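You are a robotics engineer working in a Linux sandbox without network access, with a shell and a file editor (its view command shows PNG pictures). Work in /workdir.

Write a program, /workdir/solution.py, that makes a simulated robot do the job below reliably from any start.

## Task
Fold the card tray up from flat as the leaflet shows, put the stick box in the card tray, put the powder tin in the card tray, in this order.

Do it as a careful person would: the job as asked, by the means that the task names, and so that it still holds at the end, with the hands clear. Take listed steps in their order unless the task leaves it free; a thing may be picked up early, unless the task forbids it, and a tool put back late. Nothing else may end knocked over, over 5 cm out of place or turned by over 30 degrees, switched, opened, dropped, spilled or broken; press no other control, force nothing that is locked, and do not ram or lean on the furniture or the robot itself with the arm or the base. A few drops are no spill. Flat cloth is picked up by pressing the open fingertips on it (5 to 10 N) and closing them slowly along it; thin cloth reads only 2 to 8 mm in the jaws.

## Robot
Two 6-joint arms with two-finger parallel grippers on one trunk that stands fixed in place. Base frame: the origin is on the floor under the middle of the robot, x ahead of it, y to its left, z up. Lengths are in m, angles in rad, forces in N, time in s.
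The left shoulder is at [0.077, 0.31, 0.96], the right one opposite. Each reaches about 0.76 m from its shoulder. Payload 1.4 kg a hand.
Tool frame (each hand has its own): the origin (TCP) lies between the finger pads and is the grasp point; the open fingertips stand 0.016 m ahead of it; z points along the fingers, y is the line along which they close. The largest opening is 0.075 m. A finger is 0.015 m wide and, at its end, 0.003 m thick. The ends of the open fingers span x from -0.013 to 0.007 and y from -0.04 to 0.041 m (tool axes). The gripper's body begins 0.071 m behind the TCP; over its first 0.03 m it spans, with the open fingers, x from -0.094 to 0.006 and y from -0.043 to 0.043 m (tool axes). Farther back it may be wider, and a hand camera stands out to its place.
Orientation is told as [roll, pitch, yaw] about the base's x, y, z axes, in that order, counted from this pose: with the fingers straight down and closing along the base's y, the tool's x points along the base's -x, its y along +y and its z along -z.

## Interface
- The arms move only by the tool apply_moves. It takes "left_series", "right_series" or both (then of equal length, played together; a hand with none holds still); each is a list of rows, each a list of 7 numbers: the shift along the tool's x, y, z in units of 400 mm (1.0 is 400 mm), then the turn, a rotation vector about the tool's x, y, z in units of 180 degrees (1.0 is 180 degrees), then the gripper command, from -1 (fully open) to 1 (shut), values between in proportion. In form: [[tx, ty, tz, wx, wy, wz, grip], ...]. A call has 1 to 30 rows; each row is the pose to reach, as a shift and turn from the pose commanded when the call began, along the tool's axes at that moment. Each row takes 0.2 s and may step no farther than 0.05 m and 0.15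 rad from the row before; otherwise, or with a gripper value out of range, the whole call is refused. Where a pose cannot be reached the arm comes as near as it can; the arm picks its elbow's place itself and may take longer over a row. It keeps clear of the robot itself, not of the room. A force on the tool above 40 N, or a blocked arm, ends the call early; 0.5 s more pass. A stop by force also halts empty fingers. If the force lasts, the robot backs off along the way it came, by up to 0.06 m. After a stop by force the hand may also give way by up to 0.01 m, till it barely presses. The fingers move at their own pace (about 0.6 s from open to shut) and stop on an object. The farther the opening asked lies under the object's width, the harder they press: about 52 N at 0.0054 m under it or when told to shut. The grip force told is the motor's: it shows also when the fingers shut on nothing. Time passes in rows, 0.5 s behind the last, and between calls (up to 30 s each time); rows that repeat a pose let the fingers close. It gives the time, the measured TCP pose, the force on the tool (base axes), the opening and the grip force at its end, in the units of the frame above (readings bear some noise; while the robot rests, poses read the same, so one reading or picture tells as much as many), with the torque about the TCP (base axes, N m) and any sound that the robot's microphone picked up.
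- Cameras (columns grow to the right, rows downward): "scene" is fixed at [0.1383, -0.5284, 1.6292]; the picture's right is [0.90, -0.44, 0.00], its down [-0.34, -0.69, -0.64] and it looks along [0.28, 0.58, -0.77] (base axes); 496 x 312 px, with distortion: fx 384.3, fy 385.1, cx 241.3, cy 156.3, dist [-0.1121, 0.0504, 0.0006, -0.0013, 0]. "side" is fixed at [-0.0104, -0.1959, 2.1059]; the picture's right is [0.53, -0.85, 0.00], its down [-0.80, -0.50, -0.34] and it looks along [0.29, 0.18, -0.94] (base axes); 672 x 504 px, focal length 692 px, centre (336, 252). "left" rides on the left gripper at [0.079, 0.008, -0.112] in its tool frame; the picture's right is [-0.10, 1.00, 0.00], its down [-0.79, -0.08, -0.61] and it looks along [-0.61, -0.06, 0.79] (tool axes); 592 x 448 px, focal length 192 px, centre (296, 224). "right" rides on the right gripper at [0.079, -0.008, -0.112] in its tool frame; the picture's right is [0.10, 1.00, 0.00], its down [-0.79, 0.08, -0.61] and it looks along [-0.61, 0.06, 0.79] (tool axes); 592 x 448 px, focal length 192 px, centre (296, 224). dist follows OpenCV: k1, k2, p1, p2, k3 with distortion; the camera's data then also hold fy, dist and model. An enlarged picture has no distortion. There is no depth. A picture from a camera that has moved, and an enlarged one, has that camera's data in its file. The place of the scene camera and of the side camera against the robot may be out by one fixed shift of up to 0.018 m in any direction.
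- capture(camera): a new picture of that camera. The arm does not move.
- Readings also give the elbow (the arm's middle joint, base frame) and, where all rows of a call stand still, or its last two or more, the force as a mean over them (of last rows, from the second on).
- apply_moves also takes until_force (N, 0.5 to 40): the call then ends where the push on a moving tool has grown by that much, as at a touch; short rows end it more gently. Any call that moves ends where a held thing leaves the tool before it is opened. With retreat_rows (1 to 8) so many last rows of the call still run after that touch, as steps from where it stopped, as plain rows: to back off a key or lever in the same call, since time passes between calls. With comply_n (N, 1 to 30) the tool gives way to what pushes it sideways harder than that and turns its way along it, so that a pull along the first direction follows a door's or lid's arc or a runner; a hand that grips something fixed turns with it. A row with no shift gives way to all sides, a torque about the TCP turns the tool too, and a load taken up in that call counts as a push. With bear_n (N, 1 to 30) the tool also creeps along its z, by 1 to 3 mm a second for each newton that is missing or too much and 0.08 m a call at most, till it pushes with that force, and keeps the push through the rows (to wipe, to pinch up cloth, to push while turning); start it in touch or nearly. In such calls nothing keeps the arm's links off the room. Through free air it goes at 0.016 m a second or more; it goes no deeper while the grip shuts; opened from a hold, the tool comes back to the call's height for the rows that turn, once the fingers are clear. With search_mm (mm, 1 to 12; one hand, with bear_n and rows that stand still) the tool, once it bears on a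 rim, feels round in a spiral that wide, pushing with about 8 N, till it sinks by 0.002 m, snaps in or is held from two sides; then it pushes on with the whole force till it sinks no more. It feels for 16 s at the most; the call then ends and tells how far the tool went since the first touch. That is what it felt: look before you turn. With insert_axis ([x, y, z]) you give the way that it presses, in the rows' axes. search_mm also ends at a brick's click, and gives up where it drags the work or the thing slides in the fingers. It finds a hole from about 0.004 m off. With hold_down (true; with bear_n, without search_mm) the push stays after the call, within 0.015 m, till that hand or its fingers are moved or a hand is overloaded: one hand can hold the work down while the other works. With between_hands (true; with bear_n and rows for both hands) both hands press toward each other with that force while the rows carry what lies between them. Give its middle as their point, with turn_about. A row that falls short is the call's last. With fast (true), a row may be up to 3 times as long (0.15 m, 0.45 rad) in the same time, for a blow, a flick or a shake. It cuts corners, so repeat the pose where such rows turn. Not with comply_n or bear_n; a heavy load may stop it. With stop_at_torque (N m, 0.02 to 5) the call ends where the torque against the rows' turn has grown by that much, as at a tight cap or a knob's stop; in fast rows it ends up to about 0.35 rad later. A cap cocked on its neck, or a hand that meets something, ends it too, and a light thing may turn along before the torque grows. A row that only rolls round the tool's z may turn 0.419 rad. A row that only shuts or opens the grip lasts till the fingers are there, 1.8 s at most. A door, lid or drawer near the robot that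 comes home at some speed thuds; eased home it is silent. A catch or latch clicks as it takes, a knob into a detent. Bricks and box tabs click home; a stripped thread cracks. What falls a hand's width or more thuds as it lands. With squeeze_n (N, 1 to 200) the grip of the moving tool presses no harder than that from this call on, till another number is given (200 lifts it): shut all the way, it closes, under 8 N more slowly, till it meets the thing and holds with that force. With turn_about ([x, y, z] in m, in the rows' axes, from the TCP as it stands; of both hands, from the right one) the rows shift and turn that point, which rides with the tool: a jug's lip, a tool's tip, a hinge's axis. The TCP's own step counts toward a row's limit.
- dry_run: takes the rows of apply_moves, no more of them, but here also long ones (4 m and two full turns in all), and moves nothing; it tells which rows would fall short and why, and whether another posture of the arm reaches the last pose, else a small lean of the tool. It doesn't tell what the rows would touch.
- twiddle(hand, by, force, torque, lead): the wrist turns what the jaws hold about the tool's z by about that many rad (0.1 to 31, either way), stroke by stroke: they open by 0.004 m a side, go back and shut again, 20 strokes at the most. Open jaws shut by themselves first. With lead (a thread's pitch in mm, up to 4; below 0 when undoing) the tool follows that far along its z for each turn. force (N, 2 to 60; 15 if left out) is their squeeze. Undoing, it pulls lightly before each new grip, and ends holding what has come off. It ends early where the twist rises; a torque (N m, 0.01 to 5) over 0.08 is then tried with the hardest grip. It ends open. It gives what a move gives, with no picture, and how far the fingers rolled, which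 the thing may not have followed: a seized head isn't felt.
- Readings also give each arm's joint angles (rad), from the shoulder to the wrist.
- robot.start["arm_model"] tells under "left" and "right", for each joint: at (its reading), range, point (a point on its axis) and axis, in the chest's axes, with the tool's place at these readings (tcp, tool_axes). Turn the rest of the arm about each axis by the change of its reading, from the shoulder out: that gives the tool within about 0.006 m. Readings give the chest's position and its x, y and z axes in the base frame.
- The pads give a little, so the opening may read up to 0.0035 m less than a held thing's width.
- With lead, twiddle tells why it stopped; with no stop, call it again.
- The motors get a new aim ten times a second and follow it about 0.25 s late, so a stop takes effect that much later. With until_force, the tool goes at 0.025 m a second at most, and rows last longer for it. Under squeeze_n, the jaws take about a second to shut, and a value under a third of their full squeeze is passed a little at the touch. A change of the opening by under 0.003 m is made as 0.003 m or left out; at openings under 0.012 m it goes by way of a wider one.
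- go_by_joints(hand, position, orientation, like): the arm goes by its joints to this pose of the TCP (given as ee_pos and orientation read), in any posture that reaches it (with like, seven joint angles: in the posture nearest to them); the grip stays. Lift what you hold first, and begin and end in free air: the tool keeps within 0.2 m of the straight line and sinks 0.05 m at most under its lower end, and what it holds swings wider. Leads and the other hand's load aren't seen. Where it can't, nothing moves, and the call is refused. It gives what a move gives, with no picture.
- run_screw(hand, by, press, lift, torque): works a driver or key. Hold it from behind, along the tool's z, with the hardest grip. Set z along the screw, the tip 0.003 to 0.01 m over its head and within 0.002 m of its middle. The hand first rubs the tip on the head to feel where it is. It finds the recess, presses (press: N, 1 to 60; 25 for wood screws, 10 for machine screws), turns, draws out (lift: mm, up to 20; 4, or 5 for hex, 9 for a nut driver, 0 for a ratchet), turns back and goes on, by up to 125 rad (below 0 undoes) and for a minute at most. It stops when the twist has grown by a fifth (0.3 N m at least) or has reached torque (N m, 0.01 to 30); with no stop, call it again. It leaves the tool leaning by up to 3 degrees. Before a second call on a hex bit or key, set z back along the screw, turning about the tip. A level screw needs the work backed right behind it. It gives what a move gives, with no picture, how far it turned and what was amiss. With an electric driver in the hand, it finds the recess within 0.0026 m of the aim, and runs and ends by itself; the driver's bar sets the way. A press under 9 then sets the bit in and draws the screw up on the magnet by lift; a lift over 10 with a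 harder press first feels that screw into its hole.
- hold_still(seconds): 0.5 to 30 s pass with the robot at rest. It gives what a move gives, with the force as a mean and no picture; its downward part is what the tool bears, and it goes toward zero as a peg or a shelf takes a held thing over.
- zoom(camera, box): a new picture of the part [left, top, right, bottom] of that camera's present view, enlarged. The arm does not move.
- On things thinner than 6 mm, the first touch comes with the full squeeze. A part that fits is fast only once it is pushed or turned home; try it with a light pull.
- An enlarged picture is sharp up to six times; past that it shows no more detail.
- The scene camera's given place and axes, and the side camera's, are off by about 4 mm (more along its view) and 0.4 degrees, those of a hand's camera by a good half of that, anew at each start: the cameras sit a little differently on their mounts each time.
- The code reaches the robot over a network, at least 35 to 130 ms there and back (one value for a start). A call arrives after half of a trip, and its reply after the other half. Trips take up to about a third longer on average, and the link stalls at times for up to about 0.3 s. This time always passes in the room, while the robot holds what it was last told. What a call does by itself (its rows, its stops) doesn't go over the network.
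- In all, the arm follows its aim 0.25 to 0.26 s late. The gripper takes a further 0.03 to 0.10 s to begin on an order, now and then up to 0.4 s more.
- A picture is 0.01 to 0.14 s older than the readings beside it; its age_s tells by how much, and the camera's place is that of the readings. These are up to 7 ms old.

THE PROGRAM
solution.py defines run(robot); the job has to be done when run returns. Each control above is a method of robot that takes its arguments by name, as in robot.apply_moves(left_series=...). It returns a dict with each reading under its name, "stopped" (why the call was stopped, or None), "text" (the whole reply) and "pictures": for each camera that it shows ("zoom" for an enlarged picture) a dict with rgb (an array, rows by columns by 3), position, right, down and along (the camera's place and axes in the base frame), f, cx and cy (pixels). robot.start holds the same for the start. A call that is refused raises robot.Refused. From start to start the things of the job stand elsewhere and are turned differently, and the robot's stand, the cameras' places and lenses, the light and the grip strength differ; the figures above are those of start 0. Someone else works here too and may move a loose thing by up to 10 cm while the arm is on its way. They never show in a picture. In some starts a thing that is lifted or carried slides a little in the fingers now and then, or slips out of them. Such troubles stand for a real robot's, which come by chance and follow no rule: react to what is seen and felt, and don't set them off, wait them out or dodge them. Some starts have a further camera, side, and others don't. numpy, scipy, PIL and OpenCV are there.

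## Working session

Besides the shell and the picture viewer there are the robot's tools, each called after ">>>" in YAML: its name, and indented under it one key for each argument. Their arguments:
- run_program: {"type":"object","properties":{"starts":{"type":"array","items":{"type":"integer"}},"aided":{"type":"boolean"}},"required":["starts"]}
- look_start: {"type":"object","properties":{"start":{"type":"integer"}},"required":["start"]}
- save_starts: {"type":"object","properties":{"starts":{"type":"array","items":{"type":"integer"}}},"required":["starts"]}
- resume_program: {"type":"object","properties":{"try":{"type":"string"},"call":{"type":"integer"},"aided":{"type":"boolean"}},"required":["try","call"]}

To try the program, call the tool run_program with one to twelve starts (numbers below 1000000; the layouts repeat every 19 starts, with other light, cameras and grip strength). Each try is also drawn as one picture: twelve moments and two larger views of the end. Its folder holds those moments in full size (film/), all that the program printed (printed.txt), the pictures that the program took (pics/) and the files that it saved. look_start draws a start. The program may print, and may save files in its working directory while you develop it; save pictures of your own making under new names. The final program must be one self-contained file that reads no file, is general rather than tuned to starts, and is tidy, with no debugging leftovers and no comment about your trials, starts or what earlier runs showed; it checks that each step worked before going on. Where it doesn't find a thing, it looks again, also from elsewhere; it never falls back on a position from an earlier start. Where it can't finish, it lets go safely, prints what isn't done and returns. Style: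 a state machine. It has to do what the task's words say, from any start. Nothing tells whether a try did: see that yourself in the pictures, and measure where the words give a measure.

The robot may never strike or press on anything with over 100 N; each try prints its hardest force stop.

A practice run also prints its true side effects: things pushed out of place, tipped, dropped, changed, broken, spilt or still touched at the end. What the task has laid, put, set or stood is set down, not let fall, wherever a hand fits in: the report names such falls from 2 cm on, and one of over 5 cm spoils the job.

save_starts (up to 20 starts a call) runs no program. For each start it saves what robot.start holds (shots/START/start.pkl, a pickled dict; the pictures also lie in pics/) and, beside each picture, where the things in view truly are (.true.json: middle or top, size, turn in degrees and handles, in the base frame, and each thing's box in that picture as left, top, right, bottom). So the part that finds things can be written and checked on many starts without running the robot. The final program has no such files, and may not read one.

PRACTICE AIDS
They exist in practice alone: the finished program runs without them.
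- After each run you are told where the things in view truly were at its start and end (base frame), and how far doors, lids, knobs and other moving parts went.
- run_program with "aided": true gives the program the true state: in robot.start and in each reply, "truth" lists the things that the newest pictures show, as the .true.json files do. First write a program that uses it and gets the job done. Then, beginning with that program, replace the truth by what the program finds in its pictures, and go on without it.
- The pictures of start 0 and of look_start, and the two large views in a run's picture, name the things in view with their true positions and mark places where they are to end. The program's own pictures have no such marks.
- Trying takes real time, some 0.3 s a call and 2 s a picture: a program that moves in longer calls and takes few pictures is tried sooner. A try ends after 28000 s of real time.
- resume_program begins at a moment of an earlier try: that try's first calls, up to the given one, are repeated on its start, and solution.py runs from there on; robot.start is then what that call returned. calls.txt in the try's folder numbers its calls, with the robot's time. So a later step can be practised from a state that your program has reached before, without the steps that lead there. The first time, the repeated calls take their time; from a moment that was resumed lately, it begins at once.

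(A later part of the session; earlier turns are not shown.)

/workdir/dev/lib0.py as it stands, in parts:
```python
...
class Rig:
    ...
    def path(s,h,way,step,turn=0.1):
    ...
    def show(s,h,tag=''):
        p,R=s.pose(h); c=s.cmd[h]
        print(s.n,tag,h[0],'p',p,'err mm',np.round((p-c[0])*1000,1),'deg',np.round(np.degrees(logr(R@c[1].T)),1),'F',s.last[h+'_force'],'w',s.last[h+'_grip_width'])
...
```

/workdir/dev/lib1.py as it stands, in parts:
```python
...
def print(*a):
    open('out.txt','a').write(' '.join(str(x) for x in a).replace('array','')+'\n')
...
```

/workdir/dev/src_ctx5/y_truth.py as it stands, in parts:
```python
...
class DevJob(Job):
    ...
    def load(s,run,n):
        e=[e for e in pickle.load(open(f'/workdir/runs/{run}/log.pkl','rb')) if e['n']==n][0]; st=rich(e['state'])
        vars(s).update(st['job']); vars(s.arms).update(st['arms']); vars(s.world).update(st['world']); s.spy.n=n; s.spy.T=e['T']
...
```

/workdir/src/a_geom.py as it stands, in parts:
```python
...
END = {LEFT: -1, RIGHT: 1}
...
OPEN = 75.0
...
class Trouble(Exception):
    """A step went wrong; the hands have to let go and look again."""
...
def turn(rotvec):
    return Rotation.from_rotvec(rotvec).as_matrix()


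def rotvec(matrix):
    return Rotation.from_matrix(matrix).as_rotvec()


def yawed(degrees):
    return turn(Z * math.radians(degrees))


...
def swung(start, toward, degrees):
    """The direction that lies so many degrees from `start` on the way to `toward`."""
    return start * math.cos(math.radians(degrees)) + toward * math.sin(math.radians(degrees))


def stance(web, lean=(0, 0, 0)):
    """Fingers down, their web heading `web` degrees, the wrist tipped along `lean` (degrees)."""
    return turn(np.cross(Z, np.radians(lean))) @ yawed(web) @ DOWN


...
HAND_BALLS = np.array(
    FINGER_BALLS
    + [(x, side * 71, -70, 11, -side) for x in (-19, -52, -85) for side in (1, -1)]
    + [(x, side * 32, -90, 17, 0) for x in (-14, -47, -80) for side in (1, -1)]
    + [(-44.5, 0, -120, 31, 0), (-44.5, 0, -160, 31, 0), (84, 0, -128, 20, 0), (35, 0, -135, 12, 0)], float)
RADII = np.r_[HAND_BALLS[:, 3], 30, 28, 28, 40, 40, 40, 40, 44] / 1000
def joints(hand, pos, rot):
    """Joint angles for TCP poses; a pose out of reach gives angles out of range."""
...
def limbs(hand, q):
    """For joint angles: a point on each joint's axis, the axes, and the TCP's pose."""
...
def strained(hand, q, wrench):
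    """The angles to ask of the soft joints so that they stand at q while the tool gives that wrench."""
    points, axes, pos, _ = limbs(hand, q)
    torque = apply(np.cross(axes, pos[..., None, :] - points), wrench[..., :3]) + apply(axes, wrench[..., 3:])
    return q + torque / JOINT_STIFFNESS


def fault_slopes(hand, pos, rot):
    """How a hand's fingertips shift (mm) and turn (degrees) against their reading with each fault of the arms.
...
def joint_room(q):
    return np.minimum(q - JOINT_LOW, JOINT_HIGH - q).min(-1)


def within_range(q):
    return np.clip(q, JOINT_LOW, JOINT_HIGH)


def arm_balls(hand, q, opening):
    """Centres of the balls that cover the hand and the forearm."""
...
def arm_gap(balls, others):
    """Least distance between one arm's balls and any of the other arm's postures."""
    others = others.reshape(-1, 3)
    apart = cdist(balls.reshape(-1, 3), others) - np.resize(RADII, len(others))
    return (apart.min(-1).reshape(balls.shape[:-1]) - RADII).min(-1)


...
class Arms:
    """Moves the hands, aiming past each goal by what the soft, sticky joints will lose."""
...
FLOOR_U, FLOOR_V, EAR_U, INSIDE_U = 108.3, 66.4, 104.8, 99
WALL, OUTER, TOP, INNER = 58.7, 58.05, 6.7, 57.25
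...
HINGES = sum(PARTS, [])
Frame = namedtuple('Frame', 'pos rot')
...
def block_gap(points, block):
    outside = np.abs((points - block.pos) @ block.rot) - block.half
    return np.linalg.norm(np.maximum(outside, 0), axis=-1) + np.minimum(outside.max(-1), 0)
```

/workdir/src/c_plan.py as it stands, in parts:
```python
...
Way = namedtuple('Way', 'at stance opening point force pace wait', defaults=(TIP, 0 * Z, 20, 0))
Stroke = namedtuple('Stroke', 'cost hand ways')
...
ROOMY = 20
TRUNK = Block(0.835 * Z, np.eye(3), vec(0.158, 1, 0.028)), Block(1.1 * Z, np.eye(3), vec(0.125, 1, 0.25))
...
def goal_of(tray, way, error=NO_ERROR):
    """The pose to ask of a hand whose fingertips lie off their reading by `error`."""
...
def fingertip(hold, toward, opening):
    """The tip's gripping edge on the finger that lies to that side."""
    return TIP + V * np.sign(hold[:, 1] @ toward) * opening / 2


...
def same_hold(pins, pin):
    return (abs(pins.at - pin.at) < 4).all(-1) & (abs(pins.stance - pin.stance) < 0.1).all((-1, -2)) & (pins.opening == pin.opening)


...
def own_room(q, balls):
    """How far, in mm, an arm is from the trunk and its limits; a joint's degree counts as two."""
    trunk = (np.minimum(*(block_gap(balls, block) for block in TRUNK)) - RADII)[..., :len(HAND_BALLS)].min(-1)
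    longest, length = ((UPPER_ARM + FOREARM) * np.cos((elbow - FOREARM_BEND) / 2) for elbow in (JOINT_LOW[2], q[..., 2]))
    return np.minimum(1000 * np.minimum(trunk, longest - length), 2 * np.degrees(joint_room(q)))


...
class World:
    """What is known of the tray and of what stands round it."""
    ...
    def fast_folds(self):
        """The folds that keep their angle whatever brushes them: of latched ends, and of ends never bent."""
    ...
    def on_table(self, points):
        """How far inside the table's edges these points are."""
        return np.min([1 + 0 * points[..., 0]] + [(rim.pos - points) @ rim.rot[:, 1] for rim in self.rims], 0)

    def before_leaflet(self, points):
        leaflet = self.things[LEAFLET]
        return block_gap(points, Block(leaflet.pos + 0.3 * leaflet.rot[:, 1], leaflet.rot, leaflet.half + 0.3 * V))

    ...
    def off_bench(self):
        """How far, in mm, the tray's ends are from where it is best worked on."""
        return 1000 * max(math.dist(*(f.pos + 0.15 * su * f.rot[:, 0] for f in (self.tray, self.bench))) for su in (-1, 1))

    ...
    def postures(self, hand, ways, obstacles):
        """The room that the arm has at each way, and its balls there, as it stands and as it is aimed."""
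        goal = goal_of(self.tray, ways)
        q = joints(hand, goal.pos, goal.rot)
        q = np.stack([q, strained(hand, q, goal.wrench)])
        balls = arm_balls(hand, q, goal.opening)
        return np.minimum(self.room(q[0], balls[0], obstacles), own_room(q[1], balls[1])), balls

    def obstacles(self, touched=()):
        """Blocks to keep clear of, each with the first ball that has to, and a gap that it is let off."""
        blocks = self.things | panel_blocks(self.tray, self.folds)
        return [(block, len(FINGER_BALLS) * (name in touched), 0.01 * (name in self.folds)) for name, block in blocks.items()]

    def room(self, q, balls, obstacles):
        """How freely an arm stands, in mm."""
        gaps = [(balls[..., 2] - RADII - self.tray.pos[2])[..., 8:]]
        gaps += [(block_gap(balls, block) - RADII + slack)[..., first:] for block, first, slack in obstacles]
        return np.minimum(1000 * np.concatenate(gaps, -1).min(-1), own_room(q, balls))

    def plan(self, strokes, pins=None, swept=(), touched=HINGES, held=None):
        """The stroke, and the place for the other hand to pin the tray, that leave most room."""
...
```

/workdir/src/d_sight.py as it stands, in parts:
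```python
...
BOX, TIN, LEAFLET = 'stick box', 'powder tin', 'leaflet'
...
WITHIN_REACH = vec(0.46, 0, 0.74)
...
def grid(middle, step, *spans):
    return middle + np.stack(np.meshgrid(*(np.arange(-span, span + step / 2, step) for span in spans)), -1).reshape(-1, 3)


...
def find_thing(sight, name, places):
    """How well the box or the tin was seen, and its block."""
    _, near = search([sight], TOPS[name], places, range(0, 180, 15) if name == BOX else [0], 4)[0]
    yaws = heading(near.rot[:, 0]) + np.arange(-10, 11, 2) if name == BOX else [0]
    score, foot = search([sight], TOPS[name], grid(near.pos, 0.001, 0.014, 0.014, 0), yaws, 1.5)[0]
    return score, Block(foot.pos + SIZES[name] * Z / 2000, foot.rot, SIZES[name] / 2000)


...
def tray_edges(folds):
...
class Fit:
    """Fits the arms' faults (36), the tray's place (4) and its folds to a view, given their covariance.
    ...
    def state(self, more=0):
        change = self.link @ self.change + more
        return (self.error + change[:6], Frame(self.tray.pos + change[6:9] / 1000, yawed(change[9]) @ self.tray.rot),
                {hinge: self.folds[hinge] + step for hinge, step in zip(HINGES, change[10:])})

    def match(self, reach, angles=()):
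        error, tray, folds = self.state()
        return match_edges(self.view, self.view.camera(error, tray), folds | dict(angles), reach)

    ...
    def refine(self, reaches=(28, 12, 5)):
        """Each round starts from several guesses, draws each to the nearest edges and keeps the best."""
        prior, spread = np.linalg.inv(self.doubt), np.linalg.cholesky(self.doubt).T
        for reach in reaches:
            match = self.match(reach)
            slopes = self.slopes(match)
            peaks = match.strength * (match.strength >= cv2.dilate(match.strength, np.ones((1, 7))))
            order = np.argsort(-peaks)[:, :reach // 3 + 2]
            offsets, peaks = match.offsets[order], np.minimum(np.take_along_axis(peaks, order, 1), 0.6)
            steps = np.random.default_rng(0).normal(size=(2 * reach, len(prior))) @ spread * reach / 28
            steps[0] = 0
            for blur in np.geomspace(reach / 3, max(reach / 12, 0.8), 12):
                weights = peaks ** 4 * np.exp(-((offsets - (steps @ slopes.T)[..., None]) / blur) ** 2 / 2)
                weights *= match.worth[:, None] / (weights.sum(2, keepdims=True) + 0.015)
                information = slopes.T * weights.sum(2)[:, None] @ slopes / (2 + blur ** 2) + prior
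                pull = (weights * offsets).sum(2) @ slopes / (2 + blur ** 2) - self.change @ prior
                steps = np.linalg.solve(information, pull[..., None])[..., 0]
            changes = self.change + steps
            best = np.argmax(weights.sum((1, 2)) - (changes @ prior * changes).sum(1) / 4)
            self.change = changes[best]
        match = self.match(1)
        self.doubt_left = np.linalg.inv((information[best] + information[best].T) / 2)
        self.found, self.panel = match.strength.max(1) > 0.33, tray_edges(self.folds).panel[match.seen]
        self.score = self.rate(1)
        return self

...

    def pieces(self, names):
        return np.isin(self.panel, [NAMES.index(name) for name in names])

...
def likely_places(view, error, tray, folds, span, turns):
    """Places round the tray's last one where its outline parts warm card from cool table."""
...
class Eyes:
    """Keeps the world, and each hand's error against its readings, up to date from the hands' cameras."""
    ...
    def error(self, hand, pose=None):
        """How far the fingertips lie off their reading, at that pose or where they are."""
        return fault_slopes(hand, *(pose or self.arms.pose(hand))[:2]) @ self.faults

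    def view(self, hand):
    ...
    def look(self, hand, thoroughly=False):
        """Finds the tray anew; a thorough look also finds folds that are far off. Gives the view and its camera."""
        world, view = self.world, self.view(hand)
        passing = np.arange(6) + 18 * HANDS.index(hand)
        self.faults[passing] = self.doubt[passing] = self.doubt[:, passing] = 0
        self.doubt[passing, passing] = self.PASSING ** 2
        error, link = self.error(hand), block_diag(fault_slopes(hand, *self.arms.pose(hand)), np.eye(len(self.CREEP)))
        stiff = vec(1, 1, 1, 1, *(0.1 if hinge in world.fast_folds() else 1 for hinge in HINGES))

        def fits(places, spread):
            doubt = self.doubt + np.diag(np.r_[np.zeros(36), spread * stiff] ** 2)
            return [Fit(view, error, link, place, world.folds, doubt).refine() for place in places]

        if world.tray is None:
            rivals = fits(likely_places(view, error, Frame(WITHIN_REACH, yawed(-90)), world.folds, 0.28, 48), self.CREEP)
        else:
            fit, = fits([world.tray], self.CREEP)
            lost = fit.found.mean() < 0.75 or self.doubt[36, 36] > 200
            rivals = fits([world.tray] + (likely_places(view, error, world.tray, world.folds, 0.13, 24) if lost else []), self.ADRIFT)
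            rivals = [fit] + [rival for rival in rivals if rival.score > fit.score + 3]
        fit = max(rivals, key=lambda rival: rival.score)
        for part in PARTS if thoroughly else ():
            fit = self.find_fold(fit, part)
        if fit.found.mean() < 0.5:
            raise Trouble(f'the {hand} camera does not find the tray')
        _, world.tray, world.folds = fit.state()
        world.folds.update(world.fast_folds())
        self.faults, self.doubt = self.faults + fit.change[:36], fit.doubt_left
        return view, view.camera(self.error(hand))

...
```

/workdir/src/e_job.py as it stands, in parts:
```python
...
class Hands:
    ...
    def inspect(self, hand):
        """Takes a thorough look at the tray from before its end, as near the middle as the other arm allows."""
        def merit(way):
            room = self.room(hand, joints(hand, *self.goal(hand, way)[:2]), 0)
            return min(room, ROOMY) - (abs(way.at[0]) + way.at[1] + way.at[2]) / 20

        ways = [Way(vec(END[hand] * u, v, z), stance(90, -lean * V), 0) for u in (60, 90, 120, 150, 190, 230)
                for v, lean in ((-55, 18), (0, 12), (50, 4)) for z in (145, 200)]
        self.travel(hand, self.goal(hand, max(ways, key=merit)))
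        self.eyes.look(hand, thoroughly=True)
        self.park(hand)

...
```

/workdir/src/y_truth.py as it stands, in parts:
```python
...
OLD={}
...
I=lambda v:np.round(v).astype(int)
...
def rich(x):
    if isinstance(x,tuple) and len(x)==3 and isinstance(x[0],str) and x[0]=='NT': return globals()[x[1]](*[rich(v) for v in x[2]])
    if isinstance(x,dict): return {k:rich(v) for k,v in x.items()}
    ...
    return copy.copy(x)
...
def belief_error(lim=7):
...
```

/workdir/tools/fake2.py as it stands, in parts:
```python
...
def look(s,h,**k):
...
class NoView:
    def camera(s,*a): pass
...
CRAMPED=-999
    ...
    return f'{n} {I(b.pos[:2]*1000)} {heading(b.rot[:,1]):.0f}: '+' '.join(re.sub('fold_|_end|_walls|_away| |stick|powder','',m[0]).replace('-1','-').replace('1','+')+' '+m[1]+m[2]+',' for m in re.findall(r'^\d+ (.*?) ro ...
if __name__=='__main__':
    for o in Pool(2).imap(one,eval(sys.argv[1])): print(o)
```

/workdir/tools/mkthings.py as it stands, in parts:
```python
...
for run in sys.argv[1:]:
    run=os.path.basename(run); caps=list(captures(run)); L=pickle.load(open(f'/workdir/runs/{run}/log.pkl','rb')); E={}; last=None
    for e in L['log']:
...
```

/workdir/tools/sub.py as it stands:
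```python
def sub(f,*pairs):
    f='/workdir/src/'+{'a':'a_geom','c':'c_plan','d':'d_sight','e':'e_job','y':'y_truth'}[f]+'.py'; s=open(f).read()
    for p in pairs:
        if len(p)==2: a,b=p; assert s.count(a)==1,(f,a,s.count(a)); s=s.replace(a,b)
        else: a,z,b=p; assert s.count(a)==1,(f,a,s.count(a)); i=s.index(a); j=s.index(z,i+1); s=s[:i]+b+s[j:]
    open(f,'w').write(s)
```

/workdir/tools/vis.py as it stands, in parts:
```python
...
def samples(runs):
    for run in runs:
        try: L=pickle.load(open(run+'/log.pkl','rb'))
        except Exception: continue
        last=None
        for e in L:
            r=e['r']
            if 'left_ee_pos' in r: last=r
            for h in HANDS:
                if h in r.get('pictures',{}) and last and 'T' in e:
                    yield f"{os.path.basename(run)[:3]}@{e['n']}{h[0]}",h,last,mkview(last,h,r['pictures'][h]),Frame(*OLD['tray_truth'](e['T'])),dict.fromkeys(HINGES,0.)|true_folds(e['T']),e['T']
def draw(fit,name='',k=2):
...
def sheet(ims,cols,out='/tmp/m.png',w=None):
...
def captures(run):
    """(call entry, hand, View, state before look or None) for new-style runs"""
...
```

```bash
cd /workdir && cp -r src dev/src_ctx9a && cat > /tmp/e.py <<'E'
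import sys; sys.path.insert(0,'tools')
from sub import sub
sub('a',
("import re\n",""),
("""        if any(joint_room(joints(hand, goal.pos, goal.rot)) < -0.12 for goal in rows):
""","""        if any(math.dist(limbs(hand, within_range(joints(hand, *goal[:2])))[2], goal.pos) > 0.02 for goal in rows):
"""),
("            misses = re.findall","                for each in HANDS:","            if reply['stopped'] or 'out of reach' in reply['text']:\n"))
sub('y',("import pickle, os,","import re, pickle, os,"))
sub('c',
("def wall_strokes(sv, folds):","def ear_strokes",'''def wall_strokes(sv, folds):
    """Pushes a long wall right over. The finger presses on the edge and rises faster than it, or it would jam."""
    out, start = sv * V, folds['wall', sv]
    for hand, u, side, lean, gap in itertools.product(HANDS, (80, 55, 30), (0, 15), (10, 0, -8), (OPEN, 36)):
        hold = turn(V * END[hand] * math.radians(side)) @ stance(90 + 90 * END[hand], lean * out)
        finger = swung(Z, out, lean)

        def touch(angle, radius, shift, push=0, opening=OPEN, wait=0):
            at = vec(END[hand] * u, sv * FLOOR_V, 2) + radius * swung(out, Z, angle) + shift
            return Way(at, hold, opening, fingertip(hold, out, opening),
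                       push * swung(out, Z, angle + 90 + max(angle - 120, 0) / 2), 7 if push else 15, wait)

        bite = min(22, WALL * math.sin(math.radians(start)) - 1 + OPEN * min(finger @ out, 0))
        ways = [touch(start, WALL, 14 * out - bite * finger + up * Z) for up in (80, 0)]
        ways.append(touch(start, WALL, out - bite * finger, 2)._replace(force=-2 * out))
        ways += [touch(angle, WALL, out - np.interp(angle, (start, 70), (bite, 11 - lean / 5)) * finger, 2)
                 for angle in (35, 50, 70) if angle > start + 5]
        ways += [touch(90, 46, 2 * out, 3.5, gap), touch(115, 42, 2 * out, 4.5, gap), touch(135, 42, out + Z, 6, gap),
                 touch(149, 42, out + Z, 15, gap, 15), touch(130, 42, out + Z, 3, gap), touch(105, 42, 2 * (out + Z), 0, gap),
                 touch(90, 45, 18 * out, 0, gap), touch(90, 95, 18 * out, 0, gap)]
        yield Stroke(side / 5 + (10 - lean) / 5 + (22 - bite) / 2, hand, ways)


'''),
("""    \"\"\"How far, in mm, an arm is from the trunk and its limits; a joint's degree counts as two.\"\"\"
    trunk = (np.minimum(*(block_gap(balls, block) for block in TRUNK)) - RADII)[..., :len(HAND_BALLS)].min(-1)
""","""    \"\"\"How far, in mm, an arm is from the trunk and its limits; a joint's degree counts as two.

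    What is lower than the trunk's beam has had to pass it on the way down.
    \"\"\"
    passing = np.maximum(balls, (-1, -1, TRUNK[0].pos[2]))
    trunk = (np.minimum(*(block_gap(passing, block) for block in TRUNK)) - RADII)[..., :len(HAND_BALLS)].min(-1)
"""),
('''    """What is known of the tray and of what stands round it."""
''','''    """What is known of the tray, of what stands round it, of the arms' faults, and of ways that have failed."""
'''),
("""        self.things, self.rims = {}, []
""","""        self.things, self.rims, self.failed = {}, [], []
        self.faults = np.zeros(36)
"""),
("    def postures(self, hand, ways, obstacles):","    def obstacles(",'''    def postures(self, hand, ways, obstacles):
        """The room that the arm has at each way, and its balls there: as it truly stands, is aimed, and reads."""
        goal, (_, steady, offsets) = goal_of(self.tray, ways), self.faults.reshape(2, 3, 6)[HANDS.index(hand)]
        read = joints(hand, *goal_of(self.tray, ways, steady)[:2]) - np.radians(offsets)
        q = np.stack([joints(hand, goal.pos, goal.rot), strained(hand, read, goal.wrench), read])
        balls = arm_balls(hand, q, goal.opening)
        return np.minimum(self.clearance(balls[0], obstacles), own_room(q, balls).min(0)), balls

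'''),
("    def room(self, q, balls, obstacles):","    def plan(",'''    def clearance(self, balls, obstacles):
        """How far, in mm, an arm is from the table and the obstacles."""
        gaps = [(balls[..., 2] - RADII - self.tray.pos[2])[..., 8:]]
        gaps += [(block_gap(balls, block) - RADII + slack)[..., first:] for block, first, slack in obstacles]
        return 1000 * np.concatenate(gaps, -1).min(-1)

    def distrust(self, ways):
        return 8 * sum(same_hold(ways, way) for way in self.failed)

'''),
("""            ranked.append((min(room.min(), ROOMY, *(1000 * self.on_table(point) for point in pressed)), cost, hand, ways, balls))
""","""            room = min(room.min(), ROOMY, *(1000 * self.on_table(point) for point in pressed))
            ranked.append((room, cost + self.distrust(ways[0]), hand, ways, balls))
"""),
("        costs -= 8 * same_hold(pins, held) if held else 0\n","        costs += self.distrust(pins) - (8 * same_hold(pins, held) if held else 0)\n"),
("""                rooms = np.minimum(free[some], 1000 * arm_gap(pinning[:, some], balls).min(0))
""","""                gaps = [1000 * arm_gap(standing[some], moving) for standing, moving in zip(pinning, balls[[0, 1, 1]])]
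                rooms = np.min([free[some], *gaps], 0)
"""))
sub('d',
("self.faults, self.mount, self.unseen = np.zeros(36), {}, set()","self.mount, self.unseen = {}, set()"),
("[:2]) @ self.faults","[:2]) @ self.world.faults"),
("self.faults[passing] =","world.faults[passing] ="),
("self.faults, self.doubt = self.faults + fit","world.faults, self.doubt = world.faults + fit"))
sub('e',
("        return np.minimum(self.world.room(q, balls, self.world.obstacles()), 1000 * arm_gap(balls, standing))",
 "        return np.min([self.world.clearance(balls, self.world.obstacles()), own_room(q, balls), 1000 * arm_gap(balls, standing)], 0)"),
("""        self.holder = self.hold = None

    def goal""","""        self.holder = self.hold = None
        self.begun = []

    def goal"""),
("""        if plan.room < CRAMPED:
            raise Trouble('there is no room for the hands')
""","""        self.begun = [way for way in (plan.ways[0], plan.pin) if way]
        if plan.room < CRAMPED:
            raise Trouble('there is no room for the hands')
"""),
("""                print(f'{state[0].__name__}: {trouble}')
""","""                print(f'{state[0].__name__}: {trouble}')
                self.world.failed += self.hands.begun * isinstance(trouble, Blocked)
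"""),
("""            visits[state] += 1
""","""            visits[state] += 1
            self.hands.begun = []
"""))
sub('a',
("""def vec(*values):""",'''class Blocked(Trouble):
    """An arm could not go the way that was planned."""


def vec(*values):'''),
("raise Trouble(f'the {hand} arm does not reach that far')","raise Blocked(f'the {hand} arm does not reach that far')"),
("raise Trouble(f'the {hand} arm stopped short","raise Blocked(f'the {hand} arm stopped short"))
sub('e',
("""            for share in np.linspace(0, 1, math.ceil(world.off_bench() / 8) + 1)[1:]:
""","""            for share in np.linspace(0, 1, math.ceil(world.off_bench() / 8) + 1):
"""),
("""                if own_room(q, arm_balls(hand, q, 0)) < 2:
                    break
                rows.append((goal, place))
            if len(rows) < 3:
""","""                room = own_room(q, arm_balls(hand, q, 0))
                if rows and room < min(rows[0][2] - 1, 12):
                    break
                rows.append((goal, place, room))
            if len(rows) < 4:
"""),
("[goal for goal, _ in rows]","[goal for goal, _, _ in rows]"))
E
python3 /tmp/e.py; sed -i 's/J.eyes.faults/J.world.faults/' tools/*.py; OMP_NUM_THREADS=1 timeout 570 python3 tools/fake2.py "range(19)" | sed 's/raise[+-] [89]arms, //g; s/roll[+-] 6inner, //g'
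```

```text
0 [380   0] 0: clearbox 20other, 
1 [365   0] 0: 
2 [350   0] 0: clearbox 20other, 
3 [395  15] -6: roll+ 3arms, 
4 [380   0] 0: 
5 [380 -15] 0: 
6 [410  15] 0: packtin 5top, 
7 [380  15] 6: 
8 [395   0] 0: cleartin 20other, 
9 [380   0] 0: packbox 3other, 
10 [335  30] 12: cleartin 20other, ear+- 2Ptrunk, raise+ 7arms, ear-- -8trunk, 
11 [425  90] -6: clearbox 20other, 
12 [365  15] 6: cleartin 20other, 
13 [395 -15] -6: clearbox 20other, roll+ 2arms, 
14 [395   0] 0: 
15 [395   0] 0: 
16 [365   0] 0: 
17 [380   0] 6: clearbox 20other, 
18 [380   0] 0: 
```

```bash
cd /workdir && cat tools/folds.py; head -20 tools/pert.py; cat tools/surv.py; du -sh runs; df -h /workdir | tail -1
```

```text
import sys
exec(open('/workdir/solution.py').read())
L=pickle.load(open(f'/workdir/runs/{sys.argv[1]}/log.pkl','rb')); last=None
a,b=(int(x) for x in sys.argv[2:4]) if len(sys.argv)>3 else (0,9999)
for e in L:
    t=fold_text(true_folds(e['T']))+' tilt %s'%e['T']['card tray']['tilt']
    if t!=last and a<=e['n']<=b: print(e['n'],e['name'][:5],t)
    last=t
exec(open('/workdir/tools/vis.py').read())
from multiprocessing import Pool
cv2.setNumThreads(1)
S=list(samples(sorted(glob.glob('/workdir/runs/0[345]*_start16'))))[::int(sys.argv[1])]
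E0={'left':Frame(vec(0,-3,1)/1e3,turn(np.radians([-.6,-1.3,0]))),'right':Frame(vec(-2,-3,4)/1e3,turn(np.radians([2.2,.2,-.7])))}
def rel(v,e,t): return (v.tip+e.pos-t.pos)@t.rot*1000
def one(i):
    name,h,r,v,tray,folds,T=S[i]; g=np.random.default_rng(i)
    if T['card tray']['tilt']>1: return
    t0=Frame(tray.pos+g.normal(size=3)*vec(.012,.012,.002),yawed(g.normal()*3)@tray.rot)
    f0={k:(a+g.normal()*5 if abs(a)>3 else 0) for k,a in folds.items()}
    t=time.time()
    try: f=sight_tray(v,NO_ERROR,t0,f0)
    except Trouble as e: return name+' '+str(e),None,0
    e,tr,fo=f.state(); d=rel(v,e,tr)-rel(v,E0[h],tray); df={k:round(fo[k]-folds[k]) for k in folds if k[0] not in('top','inner') and abs(fo[k]-folds[k])>6 and (f.panel==NAMES.index(k)).sum()>8}
    bad=abs(d).max()>7 or df
    return (f'{name} {d.round()} {df} {f.found.mean():.2f} {len(f.found)}' if bad else None),(draw(f,name)[:700] if bad else None),time.time()-t
R=[x for x in Pool(2).map(one,range(len(S))) if x]
print(len(R),'time',np.mean([x[2] for x in R]),max(x[2] for x in R))
for x in R:
"""surv.py RUN [n looks]: replays the survey's searches"""
exec(open('/workdir/tools/vis.py').read())
caps=list(captures(sys.argv[1])); n=int(sys.argv[2]); L=pickle.load(open(f'/workdir/runs/{sys.argv[1]}/log.pkl','rb')); E={}; last=None
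for e in L['log']:
    if 'left_ee_pos' in e['r']: last=e['r']
    E[e['n']]=last
sights=[]
for (e,h,v,s,f),nx in zip(caps[:n],caps[1:]):
    r=E[e['n']]; v=v(); err=fault_slopes(h,vec(*r[h+'_ee_pos']),OLD['from_rpy'](r[h+'_orientation']))@nx[3]['eyes']['faults']; sights.append((v,v.camera(err)))
W=World(); vars(W).update(nx[3]['world']); T=e['T']; im,px=topdown(sights,W.tray.pos[2],500)
print('leaflet',W.things[LEAFLET].pos,heading(W.things[LEAFLET].rot[:,0]),T.get('leaflet',{}).get('centre'),[(r.pos,round(heading(r.rot[:,1]))) for r in W.rims])
for name in SIZES:
    p=vec(*T[name]['centre'])*(1,1,0)+W.tray.pos*Z; print(name,p,W.things.get(name,[None])[0],'table %.3f leaflet %.3f'%(W.on_table(p),W.before_leaflet(p)),[round(find_thing(s,name,grid(p,.005,.03,.03,0))[0],2) for s in sights])
sheet([v.rgb[...,::-1] for v,c in sights],3,w=500)
2.1G	runs
/dev/vda        252G  4.1G   78G   5% /
```

```bash
cd /workdir && cat > tools/relook.py <<'E'
"""relook.py RUN:n,n RUN:t(horough)|a(ll) ... : replays looks offline from their saved state; -d draws"""
exec(open('/workdir/tools/vis.py').read())
from multiprocessing import Pool
cv2.setNumThreads(1)
class A:
    def __init__(s,r): s.reading=r
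    pose=Arms.pose; opening=Arms.opening
def setup(st,r,view):
    W=World(); vars(W).update(st['world']); E=Eyes(A(r),W); vars(E).update(st['eyes']); E.view=lambda h:view
    if 'faults' in st['eyes']: W.faults=st['eyes']['faults']
    return W,E
def one(arg):
    global SPY,J,FAKE
    run,sel=arg.split(':'); L=pickle.load(open(f'/workdir/runs/{run}/log.pkl','rb')); R={}; out=[]; ims=[]; prev=None; T0=time.time(); cnt=0
    for e in L['log']:
        if 'left_ee_pos' in e['r']: last=e['r']
        R[e['n']]=last
    for e,h,v,st,f in captures(run):
        if not st: continue
        before=prev; prev=st
        if not(sel=='a' or sel=='t' and st.get('thoroughly') or str(e['n']) in sel.split(',')): continue
        W,E=setup(copy.deepcopy(st),R[e['n']],v()); cnt+=1
        if 'seen_folds' not in st['eyes'] and before: E.seen_folds=before['world']['folds']
        class O: pass
        SPY=O(); SPY.T=e['T']; SPY.state=''; J=O(); J.world=W; FAKE=False
        try: E.look(h,st.get('thoroughly',False)); msg=belief_error(8); c,Rt=OLD['tray_truth'](e['T']); d=I((W.tray.pos-c)@Rt*1000); y=math.degrees(rotvec(Rt.T@W.tray.rot)[2]); msg+=f' off{d} {y:.0f}'*bool(abs(d).max()>18 or abs(y)>4 or sel not in 'at')
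        except Trouble as t: msg='LOST'
        if msg: out.append(f"{e['n']}{h[0]} {msg}")
        if '-d' in sys.argv: ims.append(draw(Fit(E.view(h),E.error(h),np.eye(len(HINGES)+10),W.tray,W.folds,np.eye(len(HINGES)+10)),f"{run} {e['n']}"))
    return f'{run} ({cnt}, {(time.time()-T0)/max(cnt,1):.1f}s): '+'; '.join(out),ims
if __name__=='__main__':
    ims=[]
    for o,im in Pool(2).imap(one,[a for a in sys.argv[1:] if ':' in a]): print(re.sub(' +',' ',o)); ims+=im
    if ims: sheet(ims,3,w=560)
E
grep -h -E "not find|ERR w" runs/071_start{1,2,10,11}/out.txt | cut -c1-60 | head -20; OMP_NUM_THREADS=1 python3 tools/relook.py 071_start1:136 071_start2:157 071_start3:87 071_start6:192 071_start10:132 071_start11:144 -d
```

```text
 136 l ERR w-=78/25 tray[-9 -49 0]
117 fold_wall -1 room 18 l [-80 -134]0[0 0] pin [50 20]60[23
 207 l ERR w-=70/24 tray[-5 -43 0]
191 fold_wall -1 room 18 l [-80 -134]0[0 0] pin [50 20]60[23
234 fold_wall -1 room 18 l [-80 -134]0[0 -10] pin [50 20]63[
109 fold_wall -1 room 18 l [-80 -133]0[-15 10] pin [50 0]61[
 157 l ERR w-=66/27 tray[0 -39 0]
145 fold_wall -1 room 18 l [-80 -133]0[-15 0] pin [50 0]61[1
159 move_tray room 20 r [0 -88]180[0 0] TROUBLE 166 the righ
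166 recover TROUBLE 175 the left camera does not find the tr
 184 l ERR w-=65/27 w+=-4/45 tray[19 -28 0]
175 recover | W 27 45 L e 0 1 @[366 -24] -25 ERR w+=56/45 tr
243 fold_wall -1 room 16 l [-80 -133]0[-15 10] pin [50 0]61[
120 fold_wall -1 room 18 r [80 -133]180[15 0] pin [-50 0]119
179 fold_wall -1 room 13 r [80 -133]180[15 10] pin [-50 0]11
200 fold_wall -1 room 13 r [80 -132]180[15 10] pin [-50 0]11
 100 l ERR w+=67/47
88 recover | W 25 47 @[426 75] -7 ERR w+=64/47
107 fold_wall -1 room 18 l [-80 -134]0[0 -10] pin [50 20]60[
141 fold_wall -1 room 18 l [-80 -133]0[0 -10] pin [50 20]63[
071_start1 (1, 4.4s): 136l ERR w-=78/25 off[-10 -37 -4] -1
071_start2 (1, 4.6s): 157l ERR w-=66/27 off[ 1 -46 -1] -0
071_start3 (1, 4.4s): 87l LOST
071_start6 (1, 4.4s): 192l LOST
071_start10 (1, 4.4s): 132r LOST
071_start11 (1, 1.3s): 144r LOST
```

View /tmp/m.png

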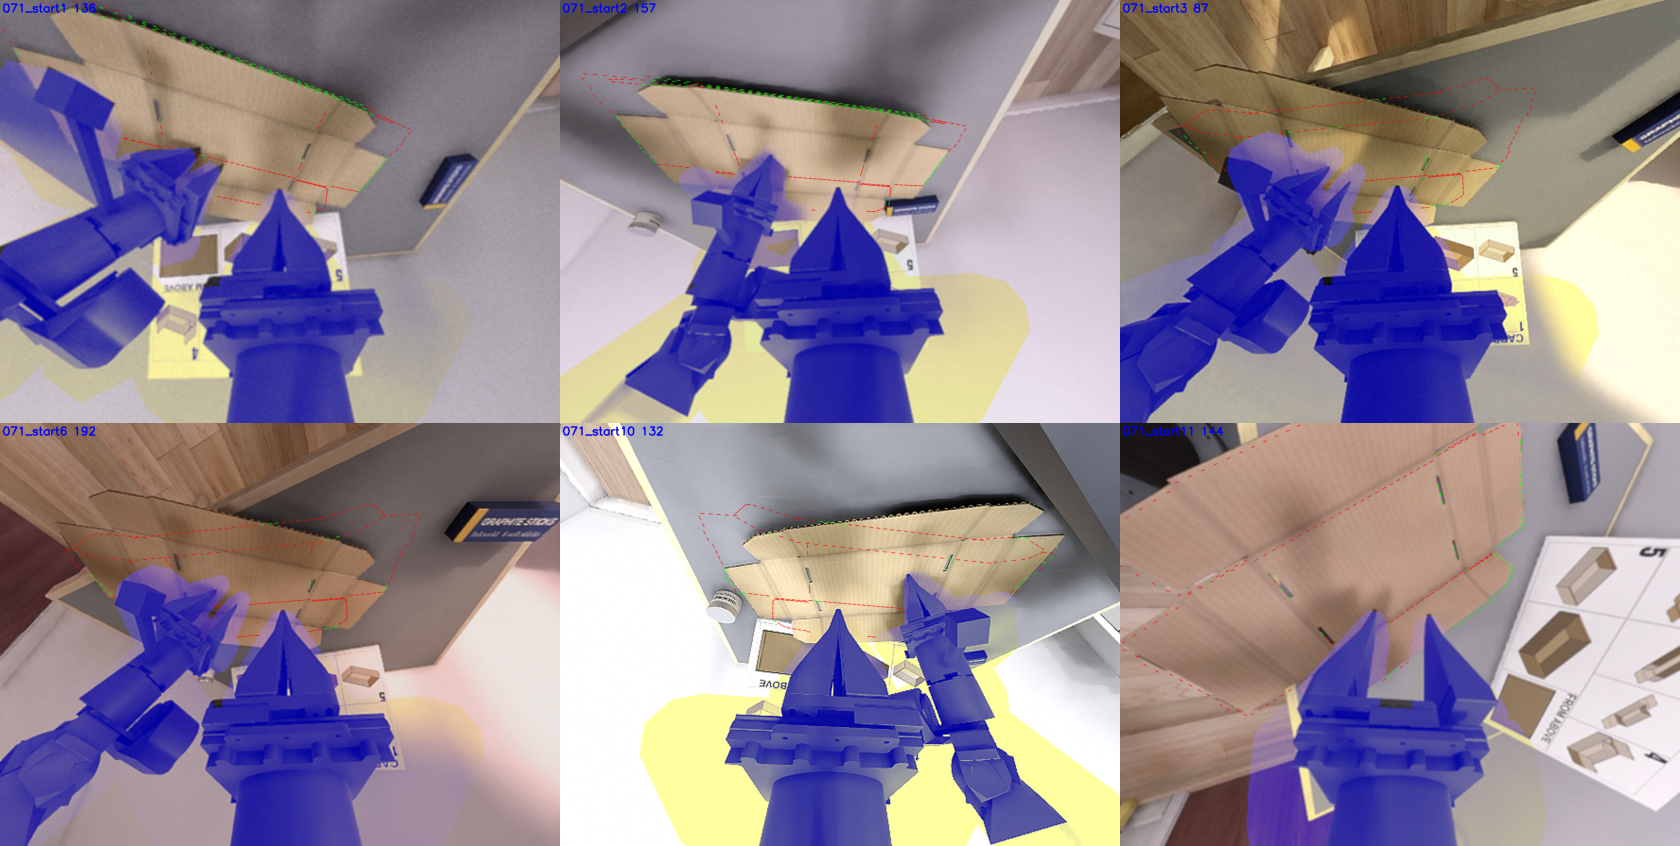

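```bash
cd /workdir && cat > /tmp/e.py <<'E'
import sys; sys.path.insert(0,'tools')
from sub import sub
sub('d',
("""        self.found, self.panel = match.strength.max(1) > 0.33, tray_edges(self.folds).panel[match.seen]
""","""        edges = tray_edges(self.state()[2])
        self.found, self.panel, self.points = match.strength.max(1) > 0.33, edges.panel[match.seen], edges.rims[match.seen, 0]
"""),
("""    def pieces(self, names):
""",'''    def share_found(self, world):
        """The share of the pieces in sight that were found; against the wooden floor they need not show."""
        error, tray, _ = self.state()
        eye = self.view.camera(error, tray).pos
        ground = eye + (self.points - eye) * eye[2] / (eye - self.points)[:, 2:]
        return self.found.sum() / max(1, sum(self.found | (world.on_table(tray.pos + ground @ tray.rot.T) > 0)))

    def pieces(self, names):
'''),
("self.mount, self.unseen = {}, set()","self.mount, self.unseen, self.seen_folds = {}, set(), dict(world.folds)"),
("        def fits(places, spread):","        fit = max(rivals",'''        def fits(places, folds, spread):
            doubt = self.doubt + np.diag(np.r_[np.zeros(36), spread * stiff] ** 2)
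            return [Fit(view, error, link, place, folds, doubt).refine() for place in places]

        if world.tray is None:
            places = likely_places(view, error, Frame(WITHIN_REACH, yawed(-90)), world.folds, 0.28, 48)
            rivals = fits(places, world.folds, self.CREEP)
        else:
            fit, *rivals = fits([world.tray], world.folds, self.CREEP) + fits([world.tray], world.folds, self.ADRIFT)
            if fit.found.mean() < 0.75 or self.doubt[36, 36] > 200:
                for folds in [world.folds] + [self.seen_folds] * (self.seen_folds != world.folds):
                    rivals += fits(likely_places(view, error, world.tray, folds, 0.13, 32), folds, self.ADRIFT)
            rivals = [fit] + [rival for rival in rivals if rival.score > fit.score + 3]
'''),
("        if fit.found.mean() < 0.5:","        if fit.share_found(world) < 0.5:"),
("""        world.folds.update(world.fast_folds())
""","""        world.folds.update(world.fast_folds())
        self.seen_folds = dict(world.folds)
"""))
E
python3 /tmp/e.py; OMP_NUM_THREADS=1 python3 tools/relook.py 071_start1:136,207 071_start2:157 071_start3:87,151,216 071_start6:192,257 071_start10:132 071_start11:144,123,100; python3 - <<'E'
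import pickle,numpy as np
for run in ('071_start9','071_start6','071_start2'):
  last={}
  for e in pickle.load(open(f'/workdir/runs/{run}/log.pkl','rb'))['log']:
    for n in ('powder tin','stick box'):
        c=np.round(e['T'][n]['centre'],2).tolist()
        if c!=last.get(n) and not e['state'].endswith(n): print(run,e['n'],e['state'],n,c)
        last[n]=c
E
```

```text
071_start1 (2, 4.3s): 136l off[-9 13 -4] 0; 207l off[-6 14 -5] -0
071_start2 (1, 4.7s): 157l off[ 0 -5 -1] 0
071_start3 (3, 4.5s): 87l off[-6 -4 -1] 1; 151l off[-6 -4 -1] 1; 216l off[-7 -5 -1] 1
071_start6 (2, 4.5s): 192l off[-6 3 1] 1; 257r off[1 3 0] 0
071_start10 (1, 4.6s): 132r off[ 0 -3 -1] 0
071_start11 (3, 7.5s): 100l ERR w+=66/47 off[ 3 -6 -1] -0; 123l ERR w+=58/47 off[ 1 -5 0] 0; 144r off[ 4 -6 0] 0
071_start9 1 survey powder tin [0.52, -0.41, 0.77]
071_start9 1 survey stick box [0.71, 0.13, 0.76]
071_start6 1 survey powder tin [0.71, -0.21, 0.76]
071_start6 1 survey stick box [0.35, 0.34, 0.74]
071_start2 1 survey powder tin [0.39, -0.41, 0.76]
071_start2 1 survey stick box [0.44, 0.18, 0.75]
071_start2 152 fold_wall -1 stick box [0.54, 0.15, 0.75]
```

```bash
cd /workdir && cat > tools/seek.py <<'E'
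"""seek.py name RUN:from-to ... : scores at the true place and best elsewhere for each capture"""
exec(open('/workdir/tools/vis.py').read())
name={'t':TIN,'b':BOX}[sys.argv[1]]; ims=[]
for a in sys.argv[2:]:
    run,rg=a.split(':'); lo,hi=map(int,rg.split('-')); L=pickle.load(open(f'/workdir/runs/{run}/log.pkl','rb')); R={}
    for e in L['log']:
        if 'left_ee_pos' in e['r']: last=e['r']
        R[e['n']]=last
    st=rich(L['marks'][min(k for k in L['marks'] if k>=hi)]); W=World(); vars(W).update(st['world']); W.faults=st['eyes'].get('faults',W.faults)
    for e,h,v,s,f in captures(run):
        if not lo<=e['n']<=hi: continue
        r=R[e['n']]; v=v(); cam=v.camera(fault_slopes(h,vec(*r[h+'_ee_pos']),OLD['from_rpy'](r[h+'_orientation']))@W.faults); p=vec(*e['T'][name]['centre'])*(1,1,0)+W.tray.pos*Z
        if not np.isfinite(v.at(cam,p[None]+.02*Z)).all(): print(e['n'],h,'hidden'); continue
        s,b=find_thing((v,cam),name,grid(p,.005,.025,.025,0)); s2,b2=find_thing((v,cam),name,grid(p,.005,.15,.15,0)); d=math.dist(cam.pos,p)/3
        print(e['n'],h,p,'%.2f'%(s-d),I(1000*(b.pos-p)[:2]),'wide %.2f'%(s2-d),I(1000*(b2.pos-p)[:2]),'table %.3f leaflet %.3f'%(W.on_table(p),W.before_leaflet(p)))
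        ims.append(v.rgb[...,::-1].copy()); cv2.putText(ims[-1],str(e['n']),(5,25),0,.8,(255,0,0),2)
sheet(ims[:6],3,w=480)
E
python3 tools/seek.py t 071_start9:442-471 071_start6:1-8 | grep -v hidden
```

```text
446 right [ 0.591  -0.347   0.7426] 0.07 [-2  4] wide 0.02 [-102 -149] table 0.137 leaflet 0.046
452 left [ 0.591  -0.347   0.7426] -0.09 [-9  7] wide -0.09 [-9  7] table 0.137 leaflet 0.046
453 right [ 0.591  -0.347   0.7426] 0.00 [2 2] wide 0.00 [2 2] table 0.137 leaflet 0.046
458 left [ 0.591  -0.347   0.7426] -0.06 [-2  8] wide -0.09 [ 26 110] table 0.137 leaflet 0.046
459 right [ 0.591  -0.347   0.7426] 0.03 [ 0 -2] wide 0.03 [ 0 -2] table 0.137 leaflet 0.046
464 left [ 0.591  -0.347   0.7426] -0.04 [2 5] wide -0.04 [2 5] table 0.137 leaflet 0.046
470 left [ 0.591  -0.347   0.7426] -0.11 [-2  3] wide -0.13 [ 59 154] table 0.137 leaflet 0.046
471 right [ 0.591  -0.347   0.7426] 0.11 [4 1] wide 0.11 [4 1] table 0.137 leaflet 0.046
4 right [ 0.71   -0.207   0.7336] -0.10 [12 -6] wide 0.09 [-66   9] table 0.037 leaflet 0.068
7 left [ 0.71   -0.207   0.7336] -0.16 [0 0] wide 0.23 [-47  42] table 0.037 leaflet 0.068
```

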